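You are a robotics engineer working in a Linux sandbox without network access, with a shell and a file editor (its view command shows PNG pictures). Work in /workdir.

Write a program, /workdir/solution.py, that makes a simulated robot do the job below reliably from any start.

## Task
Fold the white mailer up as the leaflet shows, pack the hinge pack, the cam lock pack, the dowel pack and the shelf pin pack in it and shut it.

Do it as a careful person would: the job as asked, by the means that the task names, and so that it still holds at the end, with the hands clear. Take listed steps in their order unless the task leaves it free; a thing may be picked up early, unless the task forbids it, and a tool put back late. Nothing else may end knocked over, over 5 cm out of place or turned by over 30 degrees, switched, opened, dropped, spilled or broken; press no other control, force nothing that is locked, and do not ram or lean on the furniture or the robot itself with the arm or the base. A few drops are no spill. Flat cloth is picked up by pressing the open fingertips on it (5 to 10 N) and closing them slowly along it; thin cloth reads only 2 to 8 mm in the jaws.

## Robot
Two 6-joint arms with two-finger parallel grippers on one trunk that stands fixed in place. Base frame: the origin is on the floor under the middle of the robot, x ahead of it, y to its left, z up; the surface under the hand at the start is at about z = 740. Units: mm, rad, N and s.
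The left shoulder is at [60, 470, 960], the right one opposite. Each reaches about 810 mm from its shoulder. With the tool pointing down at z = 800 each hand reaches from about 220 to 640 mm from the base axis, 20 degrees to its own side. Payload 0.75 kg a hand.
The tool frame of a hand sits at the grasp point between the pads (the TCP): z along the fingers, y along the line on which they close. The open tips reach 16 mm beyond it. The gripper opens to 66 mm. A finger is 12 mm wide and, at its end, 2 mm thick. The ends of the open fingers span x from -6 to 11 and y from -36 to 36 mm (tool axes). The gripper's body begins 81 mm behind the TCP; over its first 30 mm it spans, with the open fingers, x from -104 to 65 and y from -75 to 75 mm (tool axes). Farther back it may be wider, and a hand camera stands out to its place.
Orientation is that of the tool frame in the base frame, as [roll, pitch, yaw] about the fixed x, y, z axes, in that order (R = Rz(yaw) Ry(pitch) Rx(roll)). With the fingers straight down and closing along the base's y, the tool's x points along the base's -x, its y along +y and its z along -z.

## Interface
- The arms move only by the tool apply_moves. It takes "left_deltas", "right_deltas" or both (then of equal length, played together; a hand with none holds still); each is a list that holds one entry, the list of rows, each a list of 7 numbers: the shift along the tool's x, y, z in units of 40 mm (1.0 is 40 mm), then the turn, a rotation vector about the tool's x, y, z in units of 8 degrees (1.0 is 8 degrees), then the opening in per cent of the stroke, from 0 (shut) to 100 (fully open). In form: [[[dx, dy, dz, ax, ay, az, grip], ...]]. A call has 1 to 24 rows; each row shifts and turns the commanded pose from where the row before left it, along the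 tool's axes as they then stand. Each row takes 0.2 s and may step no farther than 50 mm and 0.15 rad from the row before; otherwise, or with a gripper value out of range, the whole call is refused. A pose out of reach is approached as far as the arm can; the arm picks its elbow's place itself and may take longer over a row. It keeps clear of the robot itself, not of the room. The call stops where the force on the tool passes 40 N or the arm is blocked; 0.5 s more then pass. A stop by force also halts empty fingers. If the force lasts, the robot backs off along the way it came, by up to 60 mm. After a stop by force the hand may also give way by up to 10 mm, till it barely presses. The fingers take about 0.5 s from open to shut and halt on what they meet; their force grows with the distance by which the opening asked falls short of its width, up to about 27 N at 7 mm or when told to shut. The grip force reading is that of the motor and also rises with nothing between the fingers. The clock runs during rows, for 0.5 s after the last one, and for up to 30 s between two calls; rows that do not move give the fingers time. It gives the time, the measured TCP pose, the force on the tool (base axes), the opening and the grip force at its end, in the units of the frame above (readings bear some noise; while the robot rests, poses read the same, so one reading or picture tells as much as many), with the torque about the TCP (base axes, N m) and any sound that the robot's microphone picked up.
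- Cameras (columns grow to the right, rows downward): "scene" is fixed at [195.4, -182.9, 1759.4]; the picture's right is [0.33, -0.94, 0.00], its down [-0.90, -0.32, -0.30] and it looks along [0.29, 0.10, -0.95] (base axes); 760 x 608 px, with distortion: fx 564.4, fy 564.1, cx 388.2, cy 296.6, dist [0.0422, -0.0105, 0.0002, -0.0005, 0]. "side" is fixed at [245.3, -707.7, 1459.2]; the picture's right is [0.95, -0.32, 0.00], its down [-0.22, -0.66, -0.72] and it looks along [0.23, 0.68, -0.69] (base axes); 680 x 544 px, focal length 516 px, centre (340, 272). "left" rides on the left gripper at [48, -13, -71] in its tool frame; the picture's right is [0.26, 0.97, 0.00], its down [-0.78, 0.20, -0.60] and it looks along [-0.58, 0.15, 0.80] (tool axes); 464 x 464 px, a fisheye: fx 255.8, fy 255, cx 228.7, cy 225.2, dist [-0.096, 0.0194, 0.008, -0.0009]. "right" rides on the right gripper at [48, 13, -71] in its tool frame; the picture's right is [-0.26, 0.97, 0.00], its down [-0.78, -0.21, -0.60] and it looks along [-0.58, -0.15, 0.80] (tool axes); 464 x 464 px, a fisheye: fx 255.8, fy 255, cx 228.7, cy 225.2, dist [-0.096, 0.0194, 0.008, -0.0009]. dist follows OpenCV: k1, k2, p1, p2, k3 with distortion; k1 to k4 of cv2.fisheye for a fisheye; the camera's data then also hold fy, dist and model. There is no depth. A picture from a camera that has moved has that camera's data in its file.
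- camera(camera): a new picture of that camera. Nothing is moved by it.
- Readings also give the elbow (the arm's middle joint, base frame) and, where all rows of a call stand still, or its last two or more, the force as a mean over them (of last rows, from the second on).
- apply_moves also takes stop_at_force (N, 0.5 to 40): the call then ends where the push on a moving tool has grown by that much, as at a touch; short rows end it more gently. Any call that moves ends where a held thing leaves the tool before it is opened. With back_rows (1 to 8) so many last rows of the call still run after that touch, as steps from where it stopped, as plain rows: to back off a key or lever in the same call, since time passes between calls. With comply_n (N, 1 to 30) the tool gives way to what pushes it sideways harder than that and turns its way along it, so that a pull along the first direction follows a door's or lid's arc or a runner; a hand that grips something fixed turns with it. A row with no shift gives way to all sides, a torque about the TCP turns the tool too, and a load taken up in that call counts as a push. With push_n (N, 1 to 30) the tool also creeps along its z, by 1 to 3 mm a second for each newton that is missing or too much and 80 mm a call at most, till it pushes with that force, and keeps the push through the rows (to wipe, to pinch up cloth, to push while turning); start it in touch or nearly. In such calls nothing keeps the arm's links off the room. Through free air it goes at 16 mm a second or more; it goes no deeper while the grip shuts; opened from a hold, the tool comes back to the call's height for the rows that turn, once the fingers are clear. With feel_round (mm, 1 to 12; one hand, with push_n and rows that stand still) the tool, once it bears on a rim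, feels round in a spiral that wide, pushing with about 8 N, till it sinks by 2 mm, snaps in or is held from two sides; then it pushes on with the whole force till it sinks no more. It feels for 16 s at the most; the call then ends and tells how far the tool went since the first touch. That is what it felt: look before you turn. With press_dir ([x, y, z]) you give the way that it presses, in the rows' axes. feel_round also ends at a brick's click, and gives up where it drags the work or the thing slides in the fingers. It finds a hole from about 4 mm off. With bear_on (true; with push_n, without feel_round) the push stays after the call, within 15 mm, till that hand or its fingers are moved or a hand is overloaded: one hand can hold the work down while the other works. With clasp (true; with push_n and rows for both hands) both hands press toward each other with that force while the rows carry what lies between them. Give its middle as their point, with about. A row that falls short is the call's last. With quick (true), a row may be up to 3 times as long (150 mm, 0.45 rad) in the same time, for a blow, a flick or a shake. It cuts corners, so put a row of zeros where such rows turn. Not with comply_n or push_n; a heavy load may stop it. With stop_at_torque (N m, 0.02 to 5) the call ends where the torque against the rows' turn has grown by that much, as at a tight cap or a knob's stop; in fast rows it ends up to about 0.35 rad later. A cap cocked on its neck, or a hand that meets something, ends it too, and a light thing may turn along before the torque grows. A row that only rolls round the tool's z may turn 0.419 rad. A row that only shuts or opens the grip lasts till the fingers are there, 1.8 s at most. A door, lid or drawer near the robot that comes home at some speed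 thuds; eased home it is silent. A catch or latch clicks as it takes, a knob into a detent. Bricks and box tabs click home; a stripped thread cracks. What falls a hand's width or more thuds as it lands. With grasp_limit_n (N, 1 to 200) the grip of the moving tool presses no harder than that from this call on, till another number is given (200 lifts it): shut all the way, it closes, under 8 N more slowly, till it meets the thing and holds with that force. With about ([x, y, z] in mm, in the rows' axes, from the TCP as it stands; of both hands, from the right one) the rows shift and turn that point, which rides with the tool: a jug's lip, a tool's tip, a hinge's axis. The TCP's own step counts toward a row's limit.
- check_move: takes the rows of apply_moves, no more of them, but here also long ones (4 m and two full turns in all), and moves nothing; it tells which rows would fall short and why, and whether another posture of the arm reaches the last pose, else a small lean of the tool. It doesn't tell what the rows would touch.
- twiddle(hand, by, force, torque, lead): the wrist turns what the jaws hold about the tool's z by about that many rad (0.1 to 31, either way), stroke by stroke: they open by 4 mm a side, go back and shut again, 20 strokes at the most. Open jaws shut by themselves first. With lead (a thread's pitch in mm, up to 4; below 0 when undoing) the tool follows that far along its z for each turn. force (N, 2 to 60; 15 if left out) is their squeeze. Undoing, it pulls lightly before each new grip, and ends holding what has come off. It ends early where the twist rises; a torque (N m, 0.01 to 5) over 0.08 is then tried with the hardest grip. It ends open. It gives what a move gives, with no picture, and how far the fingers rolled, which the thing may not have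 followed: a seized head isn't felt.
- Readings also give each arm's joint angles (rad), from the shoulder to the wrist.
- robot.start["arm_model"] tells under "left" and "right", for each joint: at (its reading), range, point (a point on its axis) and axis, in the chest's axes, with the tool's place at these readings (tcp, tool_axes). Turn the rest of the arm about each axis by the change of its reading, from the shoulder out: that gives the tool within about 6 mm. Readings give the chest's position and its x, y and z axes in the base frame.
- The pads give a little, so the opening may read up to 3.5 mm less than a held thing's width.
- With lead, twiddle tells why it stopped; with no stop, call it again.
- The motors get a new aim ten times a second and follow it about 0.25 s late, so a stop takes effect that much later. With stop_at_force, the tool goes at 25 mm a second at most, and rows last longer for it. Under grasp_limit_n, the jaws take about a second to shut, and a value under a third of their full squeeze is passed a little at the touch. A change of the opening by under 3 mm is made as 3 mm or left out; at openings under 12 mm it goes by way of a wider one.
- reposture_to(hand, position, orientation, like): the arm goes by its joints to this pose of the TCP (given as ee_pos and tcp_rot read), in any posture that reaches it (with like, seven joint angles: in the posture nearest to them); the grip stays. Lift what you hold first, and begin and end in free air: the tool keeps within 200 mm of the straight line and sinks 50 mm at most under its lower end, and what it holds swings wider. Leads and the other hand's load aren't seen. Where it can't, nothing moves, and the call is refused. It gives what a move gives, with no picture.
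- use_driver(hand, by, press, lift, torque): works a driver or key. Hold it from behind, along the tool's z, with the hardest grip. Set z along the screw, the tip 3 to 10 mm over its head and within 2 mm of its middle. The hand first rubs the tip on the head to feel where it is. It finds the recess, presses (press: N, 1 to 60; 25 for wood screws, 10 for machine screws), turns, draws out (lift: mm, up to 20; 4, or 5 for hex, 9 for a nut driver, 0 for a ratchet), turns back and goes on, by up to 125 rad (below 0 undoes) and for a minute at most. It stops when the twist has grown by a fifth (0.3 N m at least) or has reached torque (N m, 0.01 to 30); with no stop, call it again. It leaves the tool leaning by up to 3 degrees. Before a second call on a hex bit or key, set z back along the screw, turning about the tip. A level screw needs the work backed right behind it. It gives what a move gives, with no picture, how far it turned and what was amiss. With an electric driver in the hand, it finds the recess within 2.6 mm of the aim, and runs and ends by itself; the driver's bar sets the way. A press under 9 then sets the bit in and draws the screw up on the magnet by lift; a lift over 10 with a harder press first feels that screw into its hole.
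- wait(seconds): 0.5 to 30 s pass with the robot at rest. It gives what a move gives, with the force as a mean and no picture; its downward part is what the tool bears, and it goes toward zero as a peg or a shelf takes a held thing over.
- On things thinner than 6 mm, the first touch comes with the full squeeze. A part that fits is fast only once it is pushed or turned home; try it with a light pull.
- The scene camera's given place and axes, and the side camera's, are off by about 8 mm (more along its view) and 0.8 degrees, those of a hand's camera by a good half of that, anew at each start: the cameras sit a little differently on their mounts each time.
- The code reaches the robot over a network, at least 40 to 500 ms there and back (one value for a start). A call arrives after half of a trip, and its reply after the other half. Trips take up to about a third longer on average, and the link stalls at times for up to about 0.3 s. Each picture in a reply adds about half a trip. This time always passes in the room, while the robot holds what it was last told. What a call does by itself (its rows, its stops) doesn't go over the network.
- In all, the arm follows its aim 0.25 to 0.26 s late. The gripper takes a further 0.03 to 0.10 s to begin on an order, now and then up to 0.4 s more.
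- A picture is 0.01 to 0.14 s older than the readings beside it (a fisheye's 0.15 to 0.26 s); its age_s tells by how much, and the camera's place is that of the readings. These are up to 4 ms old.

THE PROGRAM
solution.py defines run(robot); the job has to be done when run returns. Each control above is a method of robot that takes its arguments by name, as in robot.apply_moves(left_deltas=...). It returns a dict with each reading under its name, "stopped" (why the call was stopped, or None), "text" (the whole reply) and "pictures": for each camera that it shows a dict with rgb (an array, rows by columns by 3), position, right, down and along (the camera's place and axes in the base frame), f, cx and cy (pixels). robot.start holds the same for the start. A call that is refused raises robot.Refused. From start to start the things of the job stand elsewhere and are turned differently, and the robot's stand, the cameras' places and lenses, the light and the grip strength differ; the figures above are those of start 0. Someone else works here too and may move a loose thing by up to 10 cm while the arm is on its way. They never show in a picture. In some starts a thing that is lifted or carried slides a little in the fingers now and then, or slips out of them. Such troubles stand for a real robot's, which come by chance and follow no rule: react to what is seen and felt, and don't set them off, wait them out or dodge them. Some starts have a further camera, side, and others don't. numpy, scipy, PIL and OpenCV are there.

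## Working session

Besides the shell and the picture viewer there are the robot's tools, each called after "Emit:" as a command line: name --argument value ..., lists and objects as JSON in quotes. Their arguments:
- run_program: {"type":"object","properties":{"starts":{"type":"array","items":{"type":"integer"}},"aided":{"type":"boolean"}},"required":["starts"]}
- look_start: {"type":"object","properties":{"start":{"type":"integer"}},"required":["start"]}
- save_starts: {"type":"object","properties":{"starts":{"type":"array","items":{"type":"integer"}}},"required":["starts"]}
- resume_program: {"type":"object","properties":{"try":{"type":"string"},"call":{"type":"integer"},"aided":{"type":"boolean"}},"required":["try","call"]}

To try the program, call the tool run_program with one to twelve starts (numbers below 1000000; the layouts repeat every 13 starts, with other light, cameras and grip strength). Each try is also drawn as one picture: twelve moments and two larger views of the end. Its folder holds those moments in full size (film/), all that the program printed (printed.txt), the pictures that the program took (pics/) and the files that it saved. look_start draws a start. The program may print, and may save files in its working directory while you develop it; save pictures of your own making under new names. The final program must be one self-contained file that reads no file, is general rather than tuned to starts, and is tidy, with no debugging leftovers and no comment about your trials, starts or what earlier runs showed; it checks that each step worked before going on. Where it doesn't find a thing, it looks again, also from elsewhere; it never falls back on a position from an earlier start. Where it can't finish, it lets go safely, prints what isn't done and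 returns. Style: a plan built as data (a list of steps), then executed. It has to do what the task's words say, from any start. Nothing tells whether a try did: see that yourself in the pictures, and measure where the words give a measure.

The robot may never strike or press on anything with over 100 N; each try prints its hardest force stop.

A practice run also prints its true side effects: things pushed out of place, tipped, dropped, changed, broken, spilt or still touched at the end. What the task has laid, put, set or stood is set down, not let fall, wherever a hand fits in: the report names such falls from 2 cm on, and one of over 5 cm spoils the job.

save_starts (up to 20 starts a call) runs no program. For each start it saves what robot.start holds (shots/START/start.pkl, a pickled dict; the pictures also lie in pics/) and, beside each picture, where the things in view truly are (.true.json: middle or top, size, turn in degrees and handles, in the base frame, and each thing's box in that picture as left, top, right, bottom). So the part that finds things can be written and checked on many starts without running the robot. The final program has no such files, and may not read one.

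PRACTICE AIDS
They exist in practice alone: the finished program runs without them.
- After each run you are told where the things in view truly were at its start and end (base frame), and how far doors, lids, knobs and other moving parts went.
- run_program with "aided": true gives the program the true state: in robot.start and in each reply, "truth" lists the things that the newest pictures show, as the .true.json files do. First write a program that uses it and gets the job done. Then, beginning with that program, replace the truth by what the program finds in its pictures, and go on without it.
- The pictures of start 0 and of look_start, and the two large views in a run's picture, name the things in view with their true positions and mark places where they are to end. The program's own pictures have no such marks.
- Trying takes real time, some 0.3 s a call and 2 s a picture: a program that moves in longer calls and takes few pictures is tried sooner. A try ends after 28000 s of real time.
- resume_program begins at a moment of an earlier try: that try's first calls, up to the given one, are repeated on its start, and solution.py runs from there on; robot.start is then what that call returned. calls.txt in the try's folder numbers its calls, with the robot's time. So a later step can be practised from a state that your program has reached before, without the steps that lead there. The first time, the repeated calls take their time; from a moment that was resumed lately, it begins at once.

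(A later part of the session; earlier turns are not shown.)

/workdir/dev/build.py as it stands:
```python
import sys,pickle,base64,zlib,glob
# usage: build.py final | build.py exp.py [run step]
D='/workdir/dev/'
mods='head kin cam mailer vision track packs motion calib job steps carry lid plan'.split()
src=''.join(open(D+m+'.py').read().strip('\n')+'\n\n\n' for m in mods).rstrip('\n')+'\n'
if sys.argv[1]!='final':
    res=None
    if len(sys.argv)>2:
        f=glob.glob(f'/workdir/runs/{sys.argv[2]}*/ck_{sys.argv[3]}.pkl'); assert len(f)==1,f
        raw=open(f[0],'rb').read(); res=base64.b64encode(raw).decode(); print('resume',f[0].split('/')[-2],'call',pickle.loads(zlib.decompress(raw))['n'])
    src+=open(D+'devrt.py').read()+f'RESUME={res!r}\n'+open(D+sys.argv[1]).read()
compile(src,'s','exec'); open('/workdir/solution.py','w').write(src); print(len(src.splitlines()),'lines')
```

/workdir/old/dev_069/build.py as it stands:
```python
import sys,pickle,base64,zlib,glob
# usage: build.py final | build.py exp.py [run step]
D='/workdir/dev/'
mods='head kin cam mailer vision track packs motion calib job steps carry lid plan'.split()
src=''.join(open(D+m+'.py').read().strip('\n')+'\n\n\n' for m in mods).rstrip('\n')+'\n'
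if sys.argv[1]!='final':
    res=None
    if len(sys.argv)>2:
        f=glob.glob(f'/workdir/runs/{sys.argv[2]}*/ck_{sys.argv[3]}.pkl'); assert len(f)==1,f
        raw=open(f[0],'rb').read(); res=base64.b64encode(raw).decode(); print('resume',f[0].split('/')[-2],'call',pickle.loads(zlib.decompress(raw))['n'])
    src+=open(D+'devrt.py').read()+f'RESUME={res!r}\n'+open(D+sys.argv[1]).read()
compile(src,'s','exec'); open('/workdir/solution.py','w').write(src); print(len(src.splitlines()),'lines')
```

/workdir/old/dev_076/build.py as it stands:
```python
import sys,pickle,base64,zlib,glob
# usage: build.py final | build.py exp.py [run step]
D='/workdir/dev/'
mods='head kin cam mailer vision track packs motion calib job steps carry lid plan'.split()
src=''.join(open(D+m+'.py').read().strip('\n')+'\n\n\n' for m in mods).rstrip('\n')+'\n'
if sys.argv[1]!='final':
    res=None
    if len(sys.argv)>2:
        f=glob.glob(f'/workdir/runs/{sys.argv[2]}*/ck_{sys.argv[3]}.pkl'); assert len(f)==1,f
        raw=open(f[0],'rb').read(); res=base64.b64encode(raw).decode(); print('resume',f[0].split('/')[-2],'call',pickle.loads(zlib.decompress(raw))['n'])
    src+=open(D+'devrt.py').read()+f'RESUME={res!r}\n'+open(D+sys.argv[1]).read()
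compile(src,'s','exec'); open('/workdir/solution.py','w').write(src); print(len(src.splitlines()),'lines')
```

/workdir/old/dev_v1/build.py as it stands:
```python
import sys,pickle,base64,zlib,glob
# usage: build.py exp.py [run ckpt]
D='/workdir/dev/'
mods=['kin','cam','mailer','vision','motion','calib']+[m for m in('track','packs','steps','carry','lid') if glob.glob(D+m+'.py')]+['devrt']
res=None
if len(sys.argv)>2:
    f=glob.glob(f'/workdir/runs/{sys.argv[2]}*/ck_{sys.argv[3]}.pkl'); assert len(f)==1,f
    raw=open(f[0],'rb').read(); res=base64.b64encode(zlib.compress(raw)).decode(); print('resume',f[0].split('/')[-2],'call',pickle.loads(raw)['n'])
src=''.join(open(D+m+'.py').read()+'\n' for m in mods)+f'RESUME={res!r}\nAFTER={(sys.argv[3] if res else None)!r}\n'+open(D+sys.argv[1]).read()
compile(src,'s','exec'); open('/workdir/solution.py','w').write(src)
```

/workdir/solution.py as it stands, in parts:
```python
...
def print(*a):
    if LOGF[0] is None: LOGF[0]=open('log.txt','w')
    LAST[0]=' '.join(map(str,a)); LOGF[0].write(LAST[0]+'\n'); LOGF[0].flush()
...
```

View /workdir/tmp/leaf.png

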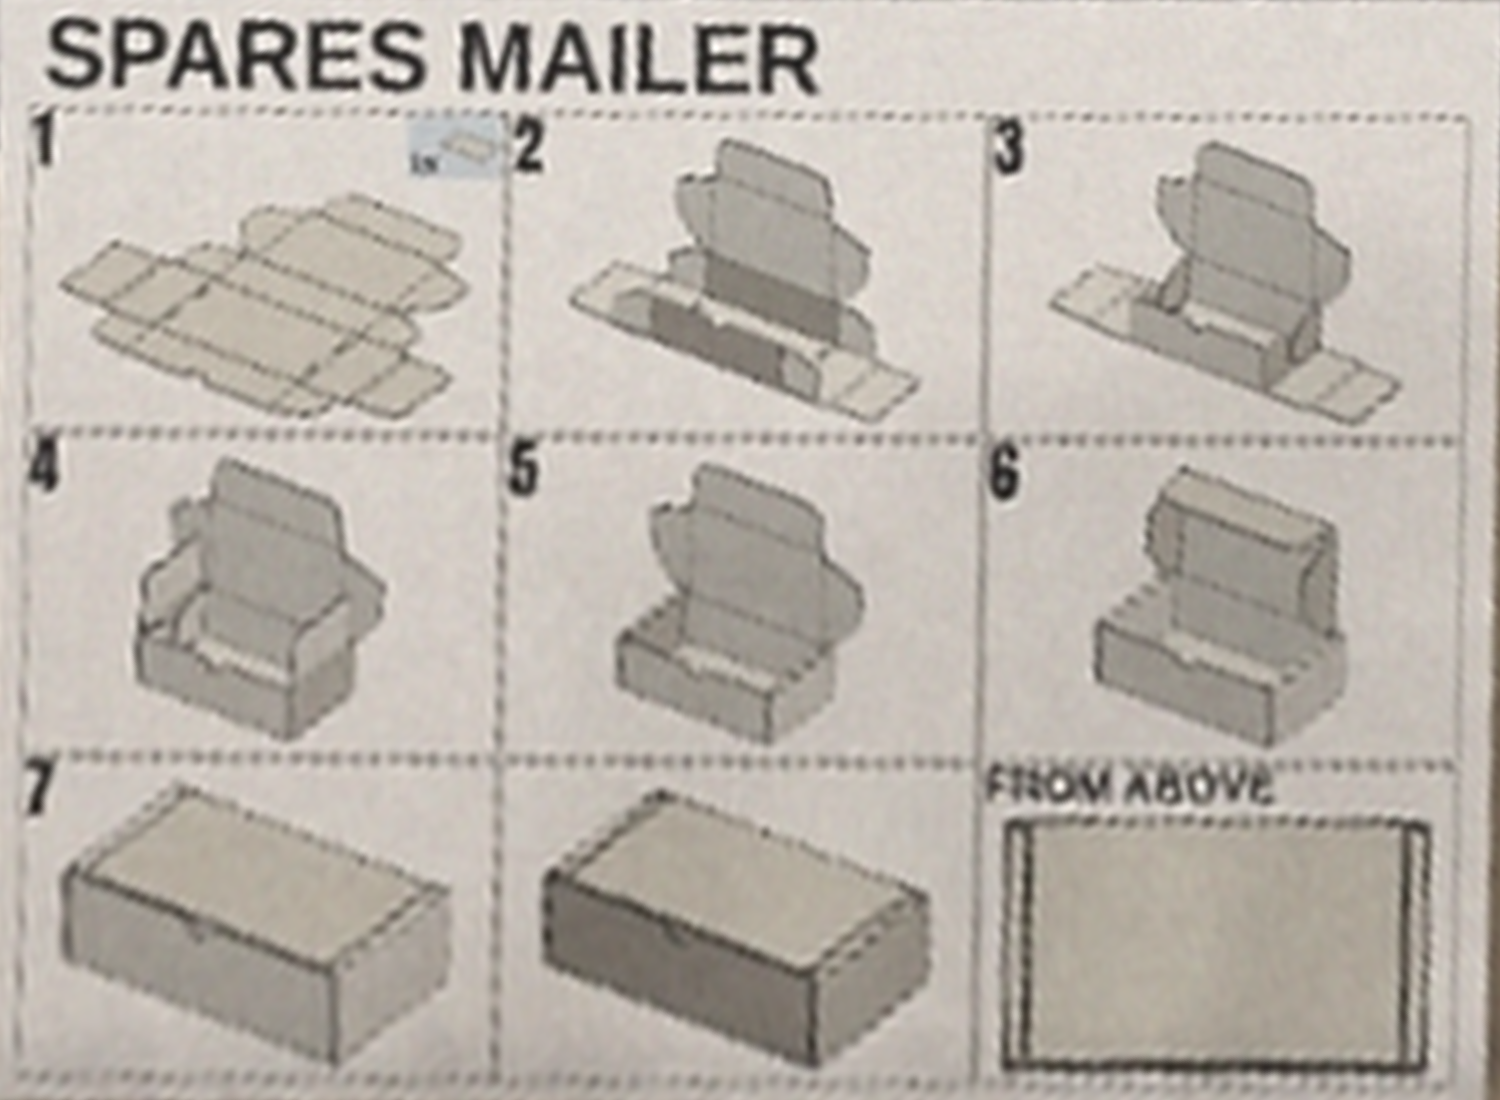

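```bash
cd /workdir; grep -E "^@" runs/083_start43/log.txt | cut -c1-250; sed -n '/^@13/,$p' runs/083_start43/log.txt | cut -c1-260 | tail -60
```

```text
@0 find the mailer: call 39, 66 s, attempts 1
@1 find the packs: call 41, 67 s, attempts 1 h:(308 365 34 s0.86)T[310 368 751] c:(440 280 2 s1.14)T[442 282 749] d:(367 -251 -55 s0.78)T[ 369 -250  749] s:(503 -283 -17 s1.13)T[ 506 -282  748]
@2 make room: call 75, 132 s, attempts 1 h:(279 421 34 s0.89)T[280 423 751] c:(439 341 2 s1.17)T[442 343 749] d:(417 -360 -84 s1.17)T[ 420 -360  749] s:(540 -340 -18 s1.13)T[ 543 -339  748]
@3 raise the front wall: call 100, 191 s, attempts 1
@4 set the front wall upright: call 120, 258 s, attempts 1
@5 raise the back wall: call 146, 354 s, attempts 1
@6 turn the left ears in: call 174, 443 s, attempts 1
@7 turn the right ears in: call 192, 511 s, attempts 1
@8 roll the left side wall: call 230, 612 s, attempts 1
@9 roll the right side wall: call 266, 706 s, attempts 1
@10 pack the hinge pack: call 280, 746 s, attempts 1 h:IN(-26 3 91 l3 s0.72)T[373  28 754] c:(439 341 2 s1.17)T[442 343 749] d:(417 -360 -84 s1.17)T[ 420 -360  749] s:(540 -340 -18 s1.13)T[ 543 -339  748]
@11 pack the cam lock pack: call 294, 782 s, attempts 1 h:IN(-26 3 91 l3 s0.72)T[373  28 754] c:IN(-23 4 90 l25 s0.74)T[375  25 774] d:(417 -360 -84 s1.17)T[ 420 -360  749] s:(540 -340 -18 s1.13)T[ 543 -339  748]
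@12 pack the dowel pack: call 318, 856 s, attempts 1 h:IN(-26 3 91 l3 s0.72)T[373  29 754] c:IN(-23 4 90 l25 s0.74)T[376  29 774] d:IN(33 6 90 l3 s0.76)T[378 -34 752] s:(540 -340 -18 s1.13)T[ 543 -339  748]
@13 pack the shelf pin pack: call 332, 887 s, attempts 1 h:IN(-26 3 91 l3 s0.72)T[373  29 754] c:IN(-23 4 90 l25 s0.74)T[376  29 774] d:IN(33 6 90 l3 s0.76)T[378 -34 752] s:IN(37 4 90 l21 s0.72)T[376 -37 769]
@14 fold the left wing: call 350, 952 s, attempts 1
@15 fold the tuck flap: call 366, 1010 s, attempts 1
@16 fold the right wing: call 380, 1063 s, attempts 1
@17 tuck the lid in: call 406, 1109 s, attempts 1
@18 press the lid shut: call 418, 1145 s, attempts 1
@13 pack the shelf pin pack: call 332, 887 s, attempts 1 h:IN(-26 3 91 l3 s0.72)T[373  29 754] c:IN(-23 4 90 l25 s0.74)T[376  29 774] d:IN(33 6 90 l3 s0.76)T[378 -34 752] s:IN(37 4 90 l21 s0.72)T[376 -37 769]
335 pinch the front wall | r [ 36 -55  38] e[1 0 1] F[ 3 -2  1] o2  M[373 -1 742] -90 t0 back=90 front=91 lfe=90 lid=8 rbe=90 rfe=90 ri=87 ro=90 rt=92
336 bear down | r [ 35 -56  37] e[-0 -0  0] F[-7  2 18] o2  M[373 -1 741] -90 t0 back=90 front=91 lfe=90 lid=8 rbe=90 rfe=90 ri=87 ro=90 rt=92
338 lean the lid back | l [-73  71 124] e[-3  4 -1] F[-2 -7  3] o0  M[373 -1 741] -90 t0 front=91 lbe=90 lt=91 lid=-11 rbe=90 rfe=90 ri=87 ro=90 rt=92
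339 off the lid | l [-158  -30  155] e[-0  1 -1] F[ 2  3 -3] o0  M[373 -2 741] -90 t0 back=89 front=91 lt=91 rbe=90 rfe=90 ri=87 ro=90 rt=92
340 behind the wing | l [-120   80  119] e[-0  0  1] F[-2 -4  2] o0  M[373 -2 741] -90 t0 back=89 front=91 lbe=90 lt=91 rbe=90 rfe=90 ri=87 ro=90 rt=92
342 bend the wing | l [-54  53 129] e[-4  6  1] F[-4 -4  2] o0  M[372 -2 741] -90 t0 front=91 lw=159 lt=91 lid=-7 rbe=90 rfe=90 ri=87 ro=90 rt=92
344 ease off | l [-252  -28  150] e[-2  2 -0] F[ 0  5 -2] o0  M[372 -2 741] -90 t0 back=89 front=91 lfe=90 li=88 lid=-2 rbe=90 rfe=90 ri=87 ro=90 rt=92
346 off the front wall | r [252 -31 152] e[ 2 -1  2] F[-1  5 -1] o32  M[372 -2 741] -90 t0 lfe=90 li=88 lw=94 lo=90 lt=91 rfe=90 ri=87 ro=90 rt=92
  see 350 c0.56 M(371 -4 -90) off(-1 -2 0.2) lid=-2 lw=95/94
@14 fold the left wing: call 350, 952 s, attempts 1
352 pinch the front wall | l [-35 -53  38] e[0 2 1] F[-1 -1  1] o2  M[375 -3 742] -90 t0 back=89 front=91 lbe=90 lfe=90 li=88 lw=94 lo=90 lt=91 rfe=90
353 bear down | l [-35 -54  38] e[0 2 1] F[ 1  0 18] o2  M[375 -3 741] -90 t0 back=89 front=91 lbe=90 lfe=90 li=88 lw=94 lo=90 lt=91 rfe=90
355 pinch the flap | r [ 55  64 189] e[1 2 1] F[ 3 -2  1] o2  M[375 -3 741] -90 t0 back=89 front=91 lbe=90 lfe=90 li=88 lo=90 lt=91
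357 bend the flap | r [ 54  41 170] e[ 0 -3  0] F[ 4 -4  2] o2  M[375 -3 741] -90 t0 front=91 lbe=90 lfe=90 li=88 lo=90 lt=91 rt=92 flap=90
359 ease off | r [ 53  48 184] e[-1  0  3] F[-1 -0 -3] o24  M[376 -2 741] -90 t0 back=89 front=91 lbe=90 lfe=90 li=88 lo=90 lt=91 flap=51
360 off the flap | r [251 -30 153] e[ 1 -0  3] F[-0  4 -2] o24  M[376 -2 741] -90 t0 back=89 front=91 lbe=90 lfe=90 li=88 lw=94 lo=90 lt=91 rfe=90
362 off the front wall | l [-250  -28  150] e[-0  2 -0] F[ 2  5 -1] o32  M[376 -2 741] -90 t0 lfe=90 li=88 lw=94 lo=90 lt=91 rfe=90 ri=88 ro=90 rt=92
  see 366 c0.57 M(374 -4 -90) off(-2 -2 0.1) lid=-0 flap=51
@15 fold the tuck flap: call 366, 1010 s, attempts 1
368 pinch the front wall | l [-33 -54  39] e[2 1 2] F[-5 -5  1] o2  M[378 -3 742] -90 t0 back=89 front=91 lbe=90 lfe=90 li=88 lw=94 lo=90 lt=91 rfe=90
369 bear down | l [-34 -54  39] e[1 1 2] F[ 2  1 18] o2  M[378 -3 741] -90 t0 back=89 front=91 lbe=90 lfe=90 li=88 lw=94 lo=90 lt=91 rfe=90
370 behind the wing | r [120  79 118] e[-0 -1 -0] F[ 1 -5  2] o0  M[378 -3 741] -90 t0 front=91 lbe=90 lfe=90 li=88 lw=94 lo=90 lt=91 rbe=90 rt=92
372 bend the wing | r [ 53  52 130] e[3 4 2] F[ 4 -4  2] o0  M[378 -3 741] -90 t0 front=91 lbe=90 lfe=90 li=88 lo=90 lt=91 lid=-7 rw=158 rt=92 flap=51
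374 ease off | r [250 -30 153] e[0 0 3] F[-1  5 -1] o0  M[378 -3 741] -90 t0 back=89 front=91 lbe=90 lfe=90 li=88 lw=94 lo=90 lt=91 rfe=90
376 off the front wall | l [-251  -28  149] e[-1  2 -1] F[ 2  4 -2] o32  M[378 -3 741] -90 t0 lfe=90 li=88 lw=94 lo=90 lt=91 rfe=90 ri=88 rw=94 ro=90 rt=92
  see 380 c0.57 M(377 -5 -90) off(-1 -2 -0.2) lid=-1 rw=95/94
@16 fold the right wing: call 380, 1063 s, attempts 1
381 beside the wall | l [-96 -12  78] e[-1  3  0] F[-3 -3  2] o0  M[378 -3 741] -90 t0 back=89 front=91 lbe=90 lfe=90 li=88 lw=94 lo=90 lt=91 flap=51
382 pin the wall | l [-95 -11  72] e[-0  4  1] F[-2 -3  2] o0  M[378 -3 741] -90 t0 back=89 front=91 lbe=90 lfe=90 li=88 lw=94 lo=90 lt=91 flap=51
383 pin the wall | l [-93 -10  70] e[2 5 2] F[0 0 2] o0  M[378 -3 741] -90 t0 back=89 front=91 lbe=90 lfe=90 li=88 lw=94 lo=90 lt=91 flap=51
384 pin the wall | l [-96 -16  61] e[-1 -1 -2] F[0 1 7] o0  M[378 -3 741] -90 t0 back=89 front=91 lbe=90 lfe=90 li=88 lw=94 lo=90 lt=91 flap=51
385 pin the wall | l [-96 -16  61] e[-1 -1 -2] F[ 2  3 17] o0  M[378 -3 742] -90 t0 back=89 front=91 lbe=90 lfe=90 li=88 lw=94 lo=90 lt=91 flap=51
386 over the flap | r [-28  57 194] e[ 0 -2 -2] F[-7  7  1] o42  M[378 -3 742] -90 t0 back=89 front=91 lbe=90 lfe=90 li=88 lw=94 lo=90 lt=91 flap=52
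387 steer the flap in | r [-27  31 179] e[1 1 3] F[-8  7  2] o42  M[378 -3 741] -90 t0 back=90 front=91 lbe=90 lfe=90 li=88 lw=94 lo=90 lt=91 lid=7 flap=67
388 steer the flap in | r [-27  16 162] e[ 1  1 -1] F[-7  5  4] o42  M[378 -3 741] -90 t0 front=91 lbe=90 lfe=90 li=88 lw=94 lo=90 lt=91 lid=14 rw=94 flap=85
389 steer the flap in | r [-27  -4 142] e[ 1 -4 -6] F[-6  4  4] o42  M[378 -3 741] -90 t0 front=91 lbe=90 lfe=90 li=88 lw=94 lo=90 lt=91 lid=26 rw=94 flap=94
390 steer the flap in | r [-27 -13 129] e[ 1 -3 -2] F[-4  4  4] o42  M[378 -3 741] -90 t0 front=91 lbe=90 lfe=90 li=88 lw=94 lo=90 lt=91 lid=35 rw=94 flap=98
391 steer the flap in | r [-29 -13 115] e[-1  2 -1] F[-3 -1  5] o42  M[378 -3 741] -90 t0 front=91 lbe=90 lfe=90 li=88 lw=94 lo=90 lt=91 lid=41 rw=94 flap=112
392 steer the flap in | r [-28 -16 104] e[-0  2 -1] F[-7  1  3] o43  M[378 -3 741] -90 t0 back=91 front=91 lbe=90 lfe=90 li=88 lw=94 lo=90 lt=91 lid=47 flap=118
393 steer the flap in | r [-28 -17  98] e[-0  2  1] F[-7  1  4] o43  M[378 -3 741] -90 t0 back=91 front=91 lbe=90 lfe=90 li=88 lw=94 lo=90 lt=91 lid=51 flap=121
394 steer the flap in | r [-28 -19  91] e[-0  1  1] F[-7 -1  4] o43  M[378 -3 741] -90 t0 back=91 front=91 lbe=90 lfe=90 li=88 lw=94 lo=90 lt=91 lid=57 flap=121
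395 steer the flap in | r [-28 -23  83] e[-0  1 -1] F[-8  2  2] o43  M[378 -3 741] -90 t0 back=91 front=91 lbe=90 lfe=90 li=88 lw=94 lo=90 lt=91 lid=63 flap=121
396 steer the flap in | r [-26 -26  77] e[ 2  2 -1] F[-8  3  1] o44  M[378 -3 741] -90 t0 back=91 front=91 lbe=90 lfe=90 li=88 lw=94 lo=90 lt=91 lid=67 flap=118
397 bring the lid down | r [-23 -35  71] e[ 5 -1 -6] F[-0  2  3] o54  M[378 -3 741] -90 t0 back=91 front=90 lbe=90 lfe=90 li=88 lw=94 lo=90 lt=91 lid=73 flap=102
398 bring the lid down | r [-23 -48  67] e[ 5 -7 -8] F[ 5 -0  3] o66  M[378 -3 741] -90 t0 back=91 front=90 lbe=90 lfe=90 li=88 lw=94 lo=90 lt=91 lid=77 flap=100
399 bring the lid down | r [-26 -50  67] e[ 2 -6 -6] F[ 5 -3  4] o66  M[378 -3 741] -90 t0 back=91 front=90 lbe=90 lfe=90 li=88 lw=94 lo=90 lt=91 lid=80 flap=98
400 bring the lid down | r [-28 -50  67] e[ 0 -5 -3] F[ 5 -4  3] o66  M[378 -3 741] -90 t0 back=91 front=90 lbe=90 lfe=90 li=88 lw=94 lo=90 lt=91 lid=82 flap=97
401 off the lid | r [252 -30 153] e[2 0 3] F[-2  5 -2] o66  M[378 -2 741] -90 t0 back=91 front=90 lbe=90 lfe=90 li=88 lw=94 lo=90 lt=91 lid=82 flap=97
402 let go | l [-250  -27  150] e[-0  3 -0] F[ 1  4 -0] o0  M[378 -2 741] -90 t0 lbe=90 lfe=90 li=88 lw=94 lo=90 lt=91 rfe=90 rw=94 ro=90 rt=92
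  see 406 c0.57 M(375 -4 -90) off(-3 -2 -0.1) lid=84 flap=102
@17 tuck the lid in: call 406, 1109 s, attempts 1
407 over the lid | r [ 21 -38  78] e[ 1 -2 -1] F[-1  0  1] o0  M[378 -2 741] -90 t0 back=91 front=90 lid=82 rbe=90 rfe=90 ri=88 rw=94 ro=90 rt=92 flap=97
408 press the lid home | r [ 23 -40  72] e[ 3 -3 -3] F[ 2 -1  3] o0  M[378 -3 741] -90 t0 back=91 front=90 lid=83 rbe=90 rfe=90 ri=88 rw=94 ro=90 rt=92 flap=96
409 press the lid home | r [ 22 -39  64] e[ 2 -2 -3] F[-0 -0  5] o0  M[378 -2 741] -90 t0 back=91 front=90 lid=87 rbe=90 rfe=90 ri=88 rw=94 ro=90 rt=92 flap=92
410 press the lid home | r [ 22 -39  59] e[ 2 -1 -2] F[-0 -1  3] o0  M[378 -2 741] -90 t0 back=91 front=89 lid=90 rbe=90 rfe=90 ri=88 rw=94 ro=90 rt=92 flap=90
411 press the lid home | r [ 22 -38  59] e[ 2 -0 -2] F[0 1 2] o0  M[378 -2 741] -90 t0 back=91 front=89 lid=90 rbe=90 rfe=90 ri=88 rw=94 ro=90 rt=92 flap=89
413 off the lid | r [252 -30 152] e[2 0 2] F[-1  4 -1] o0  M[378 -2 741] -90 t0 lfe=90 li=88 lw=94 lo=90 lt=91 rfe=90 ri=88 rw=94 ro=90 rt=92
  see 418 c0.60 M(375 -4 -90) off(-3 -2 -0.1) lid=91 flap=77
@18 press the lid shut: call 418, 1145 s, attempts 1
```

```bash
cd /workdir; cp -r dev old/dev_083; python3 dev/build.py final; cp solution.py old/final_b.py; awk 'length>120' solution.py | wc -l; awk 'length>130' solution.py | wc -l; awk 'length>140' solution.py | wc -l; python3 -c "import pyflakes" ; python3 -c "import pycodestyle"; python3 -c "import black"; python3 - <<'E'
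import ast,re,collections
src=open('solution.py').read(); t=ast.parse(src)
names=collections.Counter(re.findall(r'[A-Za-z_]\w*',src))
for n in ast.walk(t):
    if isinstance(n,(ast.FunctionDef,ast.ClassDef)) and names[n.name]<2: print('unused',n.name)
for n in t.body:
    if isinstance(n,ast.Assign):
        for m in ast.walk(n):
            if isinstance(m,ast.Name) and isinstance(m.ctx,ast.Store) and names[m.id]<2: print('unused var',m.id)
for f in ast.walk(t):
    if isinstance(f,ast.FunctionDef):
        loads={m.id for m in ast.walk(f) if isinstance(m,ast.Name) and isinstance(m.ctx,ast.Load)}
        st={m.id for m in ast.walk(f) if isinstance(m,ast.Name) and isinstance(m.ctx,ast.Store)}|{a.arg for a in f.args.args}
        u=st-loads-{'_','self'}
        if u: print(f.name,u)
print([f.name for f in ast.walk(t) if isinstance(f,ast.FunctionDef) and not ast.get_docstring(f)])
E
```

```text
1929 lines
70
27
1
unused run
search_pose {'score'}
find_pack {'count'}
['rz', 'ry', 'rx', 'rexp', 'rlog', 'unit', 'pose_gap', 'heading', 'shoulder', 'fk', 'joints_of', 'pose_of', 'pixels_at', 'mirrored', 'panel_at', 'lifted', 'parked', 'whitener', 'pinch_front', 'off_front', 'shift_mailer', 'turn_ear', 'turn_ears', 'roll_side', 'hand_for', 'corners_of', 'in_tray', 'holds', 'lies_aside', 'make_room', 'in_tray_way', 'put_in_tray', 'stow_pack', 'press_lid', 'mailer_found', 'packs_found', 'room_made', 'has_worked', 'run', '__init__', 'project', 'rays', 'on_plane', '__init__', 'folded', 'lies_at', 'frame', 'at', 'along', '__init__', 'moved', 'merit', 'scan', 'seen', '__init__', 'tool', 'mount', 'camera', 'tip', 'joints', '__init__', 'opening', 'look', '__init__', 'add_blank', 'add_fingers', 'solve', '__init__', 'place_of', '__init__', 'side', 'fold', 'go', 'dwell', 'here', 'away', 'let_go',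 'on_top', 'way', 'sweep', 'fork', 'over', 'sweep', 'behind', 'sweep', 'over', 'against', 'astride', 'squeeze', 'on_top', 'set_down', 'way', 'before', 'behind', 'pinch', 'jaws', 'on_flap', 'on_lid', 'on_lid', 'on_spot', 'clear_of_walls', 'misfit', 'contrast', 'unpack', 'misfit']Traceback (most recent call last):
  File "<string>", line 1, in <module>
    import pyflakes
ModuleNotFoundError: No module named 'pyflakes'
Traceback (most recent call last):
  File "<string>", line 1, in <module>
    import pycodestyle
ModuleNotFoundError: No module named 'pycodestyle'
Traceback (most recent call last):
  File "<string>", line 1, in <module>
    import black
ModuleNotFoundError: No module named 'black'
```

```bash
cd /workdir/dev; for f in head kin cam mailer vision track packs motion calib job steps carry lid plan; do awk -v f=$f 'length>120 {print f":"NR": "$0}' $f.py; done
```

```text
kin:100:     for mass, middle, joints in ((0.8, S + 0.7 * (E - S), 2), (0.75, E + 0.55 * (W - E), 4), (1.0, p + R @ [-12, 0, -110], 6)):
mailer:32:                 ('front ear', 'front', 95, [(95, -113.5), (122, -111), (147, -97.5), (147, -62), (144, -59.5), (95, -58.5)]),
mailer:37:                 ('wing', 'lid', 87.5, [(87.5, 117), (97, 119), (108, 125), (122, 141), (137, 166), (137, 201), (87.5, 218.5)])):
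vision:90:         pose, information, count = fit_camera(view, pose, image, np.ones_like(grey), np.array(points), np.array(tangents),
vision:91:                                               np.array(inside), reaches, 0.15 / np.array([4, 4, 4, 0.006, 0.006, 0.006]))
vision:99:     grid = np.stack(np.meshgrid(np.arange(-200, 1100, mm), np.arange(-800, 800, mm), [TABLE + CARD], indexing='ij'), -1)[:, :, 0]
track:5: FOLD_RANGES = {'front': (0, 110), 'back': (0, 100), 'lid': (-14, 94), 'flap': (0, 124), 'ear': (-40, 110), 'wing': (-8, 128),
track:28:     lines = [corners + corners[:1] for *_, corners in PANELS.values()] + [slot[::-s] * (s, 1) for slot in SLOTS for s in (1, -1)]
track:62:         grain = cv2.cornerMinEigenVal(np.log(cv2.GaussianBlur(view.rgb[..., 0].astype(np.float32), (0, 0), 0.6) + 30), 3)
track:69:         x, y, (xx, xy, yy, flutes) = normals[..., 0], normals[..., 1], np.moveaxis(pixels_at(self.images[blur], uv), -1, 0)
track:85:         facing, thickness = sight[:, 2] * RIM[:, 2] > 0, np.sum(sight * RIM_OUT, 1) * CARD * self.view.focal[0] / np.sum(sight ** 2, 1)
track:96:             crowd = np.exp(-cdist(uv[kind], uv[kind], 'sqeuclidean').astype(np.float32).clip(0, 200) / 12) @ weights[kind]
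track:157:             x = np.linalg.solve(slopes.T * pulls.sum(1) @ slopes + np.diag(leash), slopes.T @ (pulls @ offsets) + leash * home)
track:164:     hopes: for the folds that may have changed, the angles that they should have now. locked: those that cannot change."""
track:177:             tries = [mailer.folded({name: fold}) for fold in np.arange(low, high + 1, 2.0 if name in ('back', 'lid') else 4.0)]
packs:25:     """How well a carton with a white label, at each of these poses, explains the picture. A fallen one may lie label down."""
packs:42:     return (0.5 * seen(tint, -1.6, 1.0) + 0.5 * seen(tint, -1.0, 1 - 0.75 * facing) - 0.8 * seen(tint, 3.0, 1.0 - facing)
packs:49:     count, _, stats, middles = cv2.connectedComponentsWithStats(cv2.dilate((images[0] > 0.4).astype(np.uint8), np.ones((5, 5))))
motion:70:         self.rests.append((weight_torques(self.hand, self.reading), -self.drag, self.reading - ik(self.hand, *self.command)))
motion:74:             self.softness[j] = np.linalg.lstsq(rows, np.r_[miss[j] / 0.002, SOFTNESS[j] / SOFTNESS_SPREAD[j]], rcond=None)[0]
motion:107:         shift, turn = shift * min(1, 49 / (np.linalg.norm(shift) + 1e-9)), turn * min(1, 0.148 / (np.linalg.norm(turn) + 1e-9))
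motion:153:             chunks = {hand: (track + [track[-1] if track else rests[hand]] * count)[:count] for hand, track in tracks.items()}
motion:161:                 tracks = {hand: [chunks[hand][done]] * 2 + tracks[hand][done:] if hand in chunks else [rests[hand]] * 2 for hand in HANDS}
motion:180:             self.move(**{hand: [Way(np.array([x, -y * SIDE[hand], z]), ry(-0.4) @ DOWN, 66.0, 40.0)] * 2 for hand in HANDS})
calib:67:     for turn, lean, tilt, distance in ((0.9, 0.35, 0.0, 250), (0.0, 0.15, 0.35, 200), (-0.3, 0.0, 0.2, 130), (0.8, 0.1, -0.4, 170),
job:112:         self.go('hold', **{hand: way_in + [lifted(on, above), on, on._replace(push=-UP * force / 2), on._replace(push=-UP * force)]})
job:122:                 self.go('let go', squeeze=200, **{hand: [self.here(hand)._replace(grip=min(self.body.opening(hand) + 24, 66.0))] * 3})
job:131:         """Looks at the mailer from above and from both sides. hopes: the folds that have been worked on. Gives the pictures."""
steps:6:     poses = [Mailer(*pose) for pose in np.linspace((start.x, start.y, start.yaw), (goal.x, goal.y, goal.yaw), count + 1)]
steps:13:         ways[hand] = [lifted(path[0], 100, 40), lifted(path[0], 10), lifted(path[0], 0, 5), path[0]._replace(push=-3 * UP),
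steps:18:     job.go('off the blank', **{hand: [lifted(path[-1], 0), lifted(path[-1], 10, 10), lifted(path[-1], 100)] for hand, path in ways.items()})
steps:74:     """Lifts the mailer by its pinched front wall, so that a finger can get under its flaps. Gives the way down again."""
steps:105:         return side.way((85, -79, CARD), leaning(-degrees, OUT), -BACK, width, -OUT, pace, -UP, push)._replace(grip=grip)
steps:116:     job.go('off the ear', squeeze=200, **{hand: [way(32, width, 58, 4), way(32), way(32), lifted(way(16), 25, 20), lifted(way(0), 60)]})
steps:139:     job.go('ease off', **{hand: [sweep(75, 12, 3), sweep(55, 12, 0), sweep(40, 12, 0), backed(sweep(40, 12, 0), 90, 20), job.ready(hand)]})
steps:169:     job.go('push it over', **{hand: [side.way((28, -68, 42), wrist, -OUT, pace=8, press=BACK, force=5), over(105, 7), over(120, 7)]})
steps:181:         point, normal = on_panel('lid', {'back': angle, 'lid': 4.0 * force}, 60, np.interp(angle, (60, 120), (236, 216)))
steps:188:         job.go('under the lid', carrying=True, **{hand: [side.spatula((x, y, z + job.attempt), 33, 12, pace) for x, y, z, pace in (
steps:201:     job.go('push it over', **{hand: [sweep(a, 16, np.interp(a, (45, 90), (0, 2.4))) for a in (first, 45, 60, 75, 90, 105, 120, 133, 145)]})
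steps:203:     job.go('ease off', **{hand: [sweep(a, 25, 0) for a in (135, 120, 105, 90, 76)] + [backed(sweep(76, 20, 0), 110, 30), job.ready(hand)]})
steps:247:     job.go('under the side flap', carrying=True, **{hand: [side.spatula((x, -38, z + job.attempt), 33, 0, pace) for x, z, pace in (
steps:252:     job.go('ease off', **{hand: [sweep(a, 20, 0) for a in (75, 60, 40)] + [backed(sweep(40, 20, 0), 40, 20), job.ready(hand)]})
steps:256:     """The inner finger takes the side flap up and over the ears. If it is half rolled already, the outer one stands it up first."""
steps:285:     job.go('stand the back wall up', **{hand: [side.way((60, y, z), leaning(35, OUT), -BACK, pace=pace) for y, z, pace in (
steps:287:     job.go('off the lid', **{hand: [side.way((60, 90, z), leaning(35, OUT), -BACK, pace=pace) for z, pace in ((200, 10), (260, 20))]
steps:296:         return side.way((100.5 - width / 2, -8, z), leaning(lean, OUT) - 0.2 * BACK, BACK, grip, pace=5)._replace(push=-force * UP)
steps:304:     job.go('down the inner wall', **{hand: [astride(46, 42, 42, 5, 8), astride(30, 42, 42, 4, 2), astride(18, 42, 42, 2)]
steps:313:             hand: [astride(top, 0, 10)] * 2 + [astride(top - 2, 0, 10, 5), astride(8, 0, 10, 9)] + [astride(4, 0, 10, 9)] * 2})
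steps:324:         job.follow('press the wall home', hand, [on_top(x, 72, pace=10), on_top(x, 63), on_top(x, 61.5, 10), on_top(x, 61.5, 22)])
carry:13:     return np.array([(u * length / 2, v * width / 2, 0) for u in (-1, 0, 1) for v in (-1, 1)]) @ rz(pack.yaw).T + (pack.x, pack.y, 0)
carry:73:     """Looks at a pack from just above, grips and lifts it. Gives the hand, and the pack's place and the lean of that grip."""
carry:206:     job.go('out of the tray', **{hand: [in_tray_way(job, hand, spot.x, y, z, pace) for y, z, pace in ((-6, 68, 10), (-13, 90, 20))]
carry:221:         job.go('grip', **{hand: job.toward(hand, above) + [lifted(around, 30, 10), around, around] + [around._replace(grip=0.0)] * 4})
carry:239:         (330 * s, -22, 54, 25), (230 * s, -13, 54, 25), (200 * s, -13, 90, 20), (spot.x, -13, 90, 30), (spot.x, -6, 68, 12))])
carry:246:         beside, above = (in_tray_way(job, hand, x, -25, 100, 25)._replace(grip=50.0) for x in (200 * SIDE[hand], spot.x))
lid:12:     job.go('lean the lid back', **{hand: job.toward(hand, backed(first, 110, 40)) + [first, before(0, 1.5)] + [before(-14, 3)] * 5})
lid:24:         point, normal = on_panel('right wing', {**job.mailer.folds, 'lid': lid, 'right wing': angle}, 87.5 + reach, 115.3 + height)
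lid:35:     job.go('ease off', **{hand: [behind(a, 0, 14) for a in (140, 115, 90, 70)] + [backed(behind(70, 0), 70), job.ready(hand)]})
lid:46:         return side.way(on_panel('flap', folds, 54, 225.5 + 17, 0.0)[0], 0.47 * along + 0.88 * OUT, along, grip, pace=pace)
lid:49:     job.go('pinch the flap', **{hand: job.toward(hand, backed(pinch(first, 40), 100, 30)) + [pinch(first, 40, 15)] * 2 + [pinch(first)] * 3})
lid:58:     """The jaws go over the lid's front crease: one finger steers the tuck flap in while the other brings the lid down."""
lid:68:         return jaws(on_panel('flap', {'back': 90, 'lid': lid, 'flap': flap}, x, 225.5 + 29)[0], -BACK, max(lean, 0), 42.0, push)
lid:77:     job.go('over the flap', **{hand: job.toward(hand, over._replace(p=over.p + side.axes @ (190, -20, 0))) + [over, lifted(first, 6, 10)]})
lid:79:         (10, 68), (18, 77, (0, -1)), (27, 86, (0, -2)), (36, 95, (0, -2)), (44, 104, (2, -3)), (50, 112, (3, -3)), (55, 117, (3, -3)),
lid:81:     job.follow('bring the lid down', hand, [on_lid(70, 20, 54, 5), on_lid(71, 16, 66, 6), on_lid(76, 10, 66, 7), on_lid(80, 6, 66, 8)])
lid:94:     job.follow('press the lid home', hand, [on_lid(angle, force + job.attempt) for angle, force in ((82, 2), (87, 3), (90, 4), (90.5, 4))])
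plan:55:     if best and (name in job.placed and on_spot(best) or job.attempt > 1 and best.score > CLEARLY_SEEN and clear_of_walls(best)):
plan:71:     Step('raise the front wall', ASKEW, (raise_front, 'left'), (folded, {'front': (48, 30), 'left front ear': (18, None)})),
plan:72:     Step('set the front wall upright', ASKEW, (set_front, 'left'), (folded, {'front': (84, 76), 'left front ear': (-18, None)})),
plan:75:         hand + ' front ear': (80, 62), hand + ' back ear': (80, 62), 'front': (80, None), 'back': (78, None)})) for hand in HANDS],
```

```bash
cd /workdir; cat dev/dry.py; cat tmp/d1.py; cat dev/base.py; head -30 runs/083_start43/calls.txt | cut -c1-300
```

```text
exec(open('/workdir/dev/base.py').read())
def _box(x,y,z,n=4): return np.stack(np.meshgrid(np.linspace(*x,n),np.linspace(*y,n+1),np.linspace(*z,3)),-1).reshape(-1,3)
BODY=np.vstack([_box((-30,30),(-77,77),(-105,-81),5),_box((-104,-55),(-23,23),(-130,-82)),_box((30,65),(-28,28),(-100,-60)),_box((-30,30),(-30,30),(-200,-105))])
def fingers(g):
    out=[]
    for z in np.linspace(16,-81,14):
        x0=np.interp(-z,(-16,53,81),(-2.3,-26,-28)); x1=np.interp(-z,(-16,39,52,81),(8,20,27,28)); y0=np.interp(-z,(-16,0,55),(0,0,7)); y1=np.interp(-z,(-16,39,81),(2,25,35))
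        out+=[(x,s*(g/2+y),z) for x in (x0,(x0+x1)/2,x1) for y in (y0,y1) for s in (1,-1)]
    return np.array(out)
def hand_points(arm,q,g):
    p,R=arm.tool(q); P,_,_,_=chain(arm.hand,q)
    return p+fingers(g)@R.T,p+BODY@R.T,np.linspace(P[3],P[2],8)
_FR={}
def panel_gap(M,pts):
    if _FR.get('M') is not M: _FR['M']=M; _FR['F']=M.frames()
    best=(1e9,"")
    for n,(p,R) in _FR['F'].items():
        if R[2,2]>0.999 and abs(p[2]-741.4)<0.5: continue
        l=(pts-p)@R; l=l[np.abs(l[:,2])<30]
        if not len(l): continue
        a=np.array(PANELS[n][3],float); e=np.roll(a,-1,0)-a
        u=l[:,None,:2]-a; t=np.clip((u*e).sum(2)/(e*e).sum(1),0,1); d=np.linalg.norm(u-t[...,None]*e,axis=2).min(1)
        d=np.hypot(np.where(panel_at(l)==PANEL_NAMES.index(n),0,d),l[:,2]).min()
        if d<best[0]: best=(d,n)
    return best
class DryBody(Body):
    def __init__(s,robot=None):
        S=pickle.load(open('/workdir/shots/4/start.pkl','rb')); s.arms={h:Arm(h,S) for h in HANDS}; s.log=[]; s.reply=S; s.fixed={}; s.clicks=0; s.width=66
        for h,a in s.arms.items(): a.aim=a.reading=a.joints(*parked(h)[:2]); a.command=fk(h,a.aim)
    def call(s,control,**k): return None
    def reposture(s,hand,way): s.arms[hand].aim=s.arms[hand].reading=s.arms[hand].joints(way.p,way.R)
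    def opening(s,hand): return s.width
    def move(s,squeeze=None,carrying=False,**ways):
        tracks={h:s.arms[h].track(p) for h,p in ways.items()}; n=max(map(len,tracks.values())); s.clicks+=1
        for i in range(n):
            step=0
            for h,t in tracks.items():
                a=s.arms[h]; q,g,pu=t[min(i,len(t)-1)]; step=max(step,np.abs(q-a.aim).max()); a.row(q,g,pu); a.reading=q
            s.log.append(({h:(a.aim,a.grip) for h,a in s.arms.items()},step))
Body=DryBody
def _go(job,doing,**moves):
    job.body.move(**moves); trace(job,doing,[h for h in HANDS if h in moves])
Job.go=_go
ROWS=[0]; VERBOSE=[0]
_track=Arm.track
def track(self,ways):
    for w in ways:
        if self.room(w.p,w.R)<0: print('   UNREACHABLE',self.hand,w.p.round(),self.joints(w.p,w.R))
    return _track(self,ways)
Arm.track=track
def trace(job,tag,hands):
    b=job.body; room=tab=plat=hh=1e9; mg=(1e9,''); fg=(1e9,''); st=0; jr=0
    for state,step in b.log:
        pts={h:hand_points(b.arms[h],*state[h]) for h in HANDS}; st=max(st,step)
        for h in hands:
            q=state[h][0]; m=np.minimum(q-Q_LOW,Q_HIGH-q); m[4]=min(m[4],q[4])
            if m.min()<room: room,jr=m.min(),m.argmin()
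            F,B,A=pts[h]; tab=min(tab,B[:,2].min()-740,A[:,2].min()-785); al=np.vstack([F,B])
            plat=min(plat,np.max([al[:,0]-180,al[:,2]-840],0).min(),np.max([A[:,0]-180,A[:,2]-840],0).min()-45)
            mg=min(mg,panel_gap(job.mailer,B)); fg=min(fg,panel_gap(job.mailer,F))
        L,R=(np.vstack(pts[h][:2]) for h in HANDS); hh=min(hh,cdist(L,R).min())
    ROWS[0]+=len(b.log)
    if VERBOSE[0] or room<0.03 or tab<6 or plat<3 or hh<12 or mg[0]<4 or st>0.2: print('%-22s %s rows %3d room %.2f(j%d) step %.2f table %3.0f plat %3.0f hands %3.0f body %s fingers %s'%(tag,'+'.join(h[0] for h in hands),len(b.log),room,jr,st,tab,plat,hh,
          '%.0f %s'%mg if mg[0]<30 else '-','%.0f %s'%fg if fg[0]<12 else '-'))
    b.log=[]
def look(*a): pass
def gaps(M,pts,names):
    out={}
    for n in names:
        best=99; p,R=M.frame(n); l=(pts-p)@R; poly=np.array(PANELS[n][3],float); a=poly; e=np.roll(poly,-1,0)-poly
        u=l[:,None,:2]-a; t=np.clip((u*e).sum(2)/(e*e).sum(1),0,1); d=np.linalg.norm(u-t[...,None]*e,axis=2).min(1)
        cr=e[:,0]*u[...,1]-e[:,1]*u[...,0]
        y0=a[:,1]; y1=y0+e[:,1]; ins=(((y0>l[:,1:2])!=(y1>l[:,1:2]))&(l[:,0:1]<a[:,0]+(l[:,1:2]-y0)*e[:,0]/np.where(e[:,1]==0,1e-9,e[:,1]))).sum(1)%2==1
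        out[n]=np.hypot(np.where(ins,0,d),l[:,2]).min()-1.4
    return out
def judge(arm,way,M,names,skip=12):
    q=arm.joints(way.p,way.R); F,B,A=hand_points(arm,q,way.grip); F=F[(F-way.p)@way.R[:,2]<-skip]
    f,b=gaps(M,F,names),gaps(M,B,names); kf,kb=min(f,key=f.get),min(b,key=b.get)
    return dict(room=arm.room(way.p,way.R),q=q,tab=min(B[:,2].min(),F[:,2].min()+8)-740,f=f[kf],kf=kf,b=b[kb],kb=kb)
def js(j): return 'room %.2f q%s tab %.0f fing %.0f %s body %.0f %s'%(j['room'],j['q'][3:].round(1),j['tab'],j['f'],j['kf'],j['b'],j['kb'])
from scipy.optimize import minimize
def dense(g,s,skip):
    out=[]
    for z in np.arange(16-skip,-81,-3.):
        x0=np.interp(-z,(-16,53,81),(-2.3,-26,-28)); x1=np.interp(-z,(-16,39,52,81),(8,20,27,28)); y0=np.interp(-z,(-16,0,55),(0,0,7)); y1=np.interp(-z,(-16,39,81),(2,25,35))
        out+=[(x,s*(g/2+y),z) for x in np.linspace(x0,x1,5) for y in (y0,y1)]
    return np.array(out)
B2=np.vstack([_box((-30,30),(-77,77),(-105,-81),14),_box((-104,-55),(-23,23),(-130,-82),6),_box((30,65),(-28,28),(-100,-60),6),_box((-30,30),(-30,30),(-200,-105))])
def clear(arm,w,M,names=None,skip=12):
    names=names or [n for n in PANELS if M.frame(n)[1][2,2]<0.999 or abs(M.frame(n)[0][2]-741.4)>0.5]
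    p=w.p-w.R@TIP; F=p+np.vstack([dense(w.grip,1,skip),dense(w.grip,-1,skip)])@w.R.T; B=p+B2@w.R.T; q=arm.joints(w.p,w.R); A=hand_points(arm,q,0)[2]
    f,b=gaps(M,F,names),gaps(M,B,names); kf,kb=min(f,key=f.get),min(b,key=b.get); al=np.vstack([F,B])
    return dict(fing=f[kf],body=b[kb],tab=min(B[:,2].min()-743,A[:,2].min()-785),room=40*arm.room(w.p,w.R),
                plat=min(np.max([al[:,0]-180,al[:,2]-840],0).min(),np.max([A[:,0]-180,A[:,2]-840],0).min()-45)),kf+'/'+kb+' q%s'%q.round(1)
def tune(arm,cases,x,steps,want=None,keep=0.005,extra=None,skip=12):
    """cases: list of (label, mailer, x -> way)"""
    want={**dict(fing=8,body=18,tab=16,room=14,plat=18),**(want or {})}; x=np.array(x,float)
    for label,M,fn in cases:
        x0=x.copy()
        def cost(x):
            d=clear(arm,fn(x),M,skip=skip)[0]; return sum(max(0,want[k]-v)**2 for k,v in d.items())+keep*np.sum(((x-x0)*6/np.array(steps))**2)+(extra(x) if extra else 0)
        x=minimize(cost,x,method='Nelder-Mead',options=dict(maxfev=160,initial_simplex=np.vstack([x,x+np.diag(steps)]))).x
        d,s=clear(arm,fn(x),M,skip=skip); print(label,x.round(),{k:round(v) for k,v in d.items()},s)
import faulthandler; faulthandler.dump_traceback_later(400,exit=True)
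exec(open('/workdir/dev/dry.py').read())
job=Job(None); job.mailer=Mailer(311,79,np.radians(-127))
job.packs={'hinge pack':Pack(430,450,-0.94),'dowel pack':Pack(420,-240,4.57),'cam lock pack':Pack(457,339,-1.15),'shelf pin pack':Pack(540,-340,2.71)}
def observe(job,hopes=None):
    job.go('look',**{h:[job.ready(h)._replace(grip=66.)] for h in HANDS}); job.mailer=job.mailer.folded(hopes or {}); return [None]
Job.observe=observe
DryBody.look=lambda s,c:None
CUR=[None]
def find_pack(view,name,levels=None):
    job.body.width=PACKS[name][0][1]
    if levels:
        levels=sorted(levels)
        x={'h':-28,'d':-28,'c':30,'s':30}[name[0]]; return Pack(*job.mailer.at((x,3,0))[:2],job.mailer.yaw+np.pi/2,levels[-1],0.5)
    return job.packs[name]
def search_packs(*a): pass
import sys
for k,step in list(enumerate(PLAN))[2:]:
    VERBOSE[0]=str(k) in sys.argv
    print('--',step.what); carry_out(job,step)
    if job.attempt: print('attempts',job.attempt)
job.retreat()
print(ROWS)
import sys,pickle,glob,json,os,zlib
sys.path.insert(0,'/workdir/dev')
for f in 'head kin cam mailer vision track packs motion calib job steps carry lid plan view'.split(): exec(open(f'/workdir/dev/{f}.py').read())
np.set_printoptions(suppress=True,precision=2,linewidth=170)
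def unflat(o):
    if isinstance(o,tuple) and len(o)==2 and isinstance(o[0],str) and o[0][0]=='@':
        C=globals()[o[0][1:]]
        if C in (Way,Pack): return C(*[unflat(v) for v in o[1]])
        x=C.__new__(C); x.__dict__.update(unflat(o[1])); return x
    if isinstance(o,dict): return {k:unflat(v) for k,v in o.items()}
    if isinstance(o,list): return [unflat(v) for v in o]
    return o
def folder(run):
    f=glob.glob(f'/workdir/runs/{run}')+glob.glob(f'/workdir/runs/{run}_*'); assert len(f)==1,f; return f[0]
def load_ck(run,n): return unflat(pickle.loads(zlib.decompress(open(folder(run)+f'/ck_{n}.pkl','rb').read()))['job'])
def load_pics(run,a=0,b=10**6):
    f=open(folder(run)+'/pics.pkl','rb'); out=[]
    while True:
        try: p=pickle.load(f)
        except EOFError: return out
        if a<=p['n']<=b: p['pic']['rgb']=cv2.imdecode(p['pic']['rgb'],1); p['mailer']=unflat(p['mailer']); out.append(p)
1 1.8 s reposture_to
2 3.8 s reposture_to
3 4.8 s apply_moves
4 4.9 s camera
5 6.5 s apply_moves
6 6.6 s camera
7 6.9 s camera
8 9.7 s apply_moves
9 9.9 s camera
10 12.8 s apply_moves
11 12.9 s camera
12 15.0 s apply_moves
13 15.1 s camera
14 18.7 s apply_moves
15 18.8 s camera
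16 22.9 s apply_moves
17 23.0 s camera
18 26.1 s apply_moves
19 26.2 s camera
20 30.1 s apply_moves
21 30.2 s camera
22 33.9 s apply_moves
23 34.1 s camera
24 37.4 s apply_moves
25 37.5 s camera
26 41.4 s apply_moves
27 41.5 s camera
28 44.2 s apply_moves
29 44.4 s camera
30 48.5 s apply_moves
```

```bash
cd /workdir; cat > tmp/refac.py <<'E'
import ast,re
for m in 'job steps carry lid'.split():
    f=f'dev/{m}.py'; src=open(f).read(); t=ast.parse(src); lines=src.split('\n'); off=[0]
    for l in lines: off.append(off[-1]+len(l)+1)
    pos=lambda n:(off[n.lineno-1]+n.col_offset,off[n.end_lineno-1]+n.end_col_offset)
    seg=lambda n:src[slice(*pos(n))]
    edits=[]
    for n in ast.walk(t):
        if isinstance(n,ast.Call) and isinstance(n.func,ast.Attribute) and n.func.attr=='go':
            star=[k for k in n.keywords if k.arg is None][0].value
            opts=''.join(', %s=%s'%(k.arg,seg(k.value)) for k in n.keywords if k.arg)
            if isinstance(star,ast.Dict):
                new='%s(%s, %s, %s%s)'%(seg(n.func),seg(n.args[0]),seg(star.keys[0]),seg(star.values[0]),opts)
            else:
                new='%s_both(%s, %s%s)'%(seg(n.func),seg(n.args[0]),seg(star),opts)
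            edits.append((*pos(n),new))
    for a,b,new in sorted(edits,reverse=True): src=src[:a]+new+src[b:]
    open(f,'w').write(src); print(m,len(edits))
E
python3 tmp/refac.py; cd dev; grep -n "\.move(" *.py | cut -c1-200
```

```text
job 6
steps 56
carry 16
lid 13
calib.py:89:    body.move(**{hand: [parked(hand)] for hand in HANDS})
calib.py:99:            body.move(**{hand: [way] * 3})
calib.py:106:        body.move(**{hand: [parked(hand)]})
dry.py:42:    job.body.move(**moves); trace(job,doing,[h for h in HANDS if h in moves])
job.py:58:            self.body.move(**moves)
motion.py:177:        self.move(**{hand: [parked(hand)] for hand in HANDS})
motion.py:180:            self.move(**{hand: [Way(np.array([x, -y * SIDE[hand], z]), ry(-0.4) @ DOWN, 66.0, 40.0)] * 2 for hand in HANDS})
```

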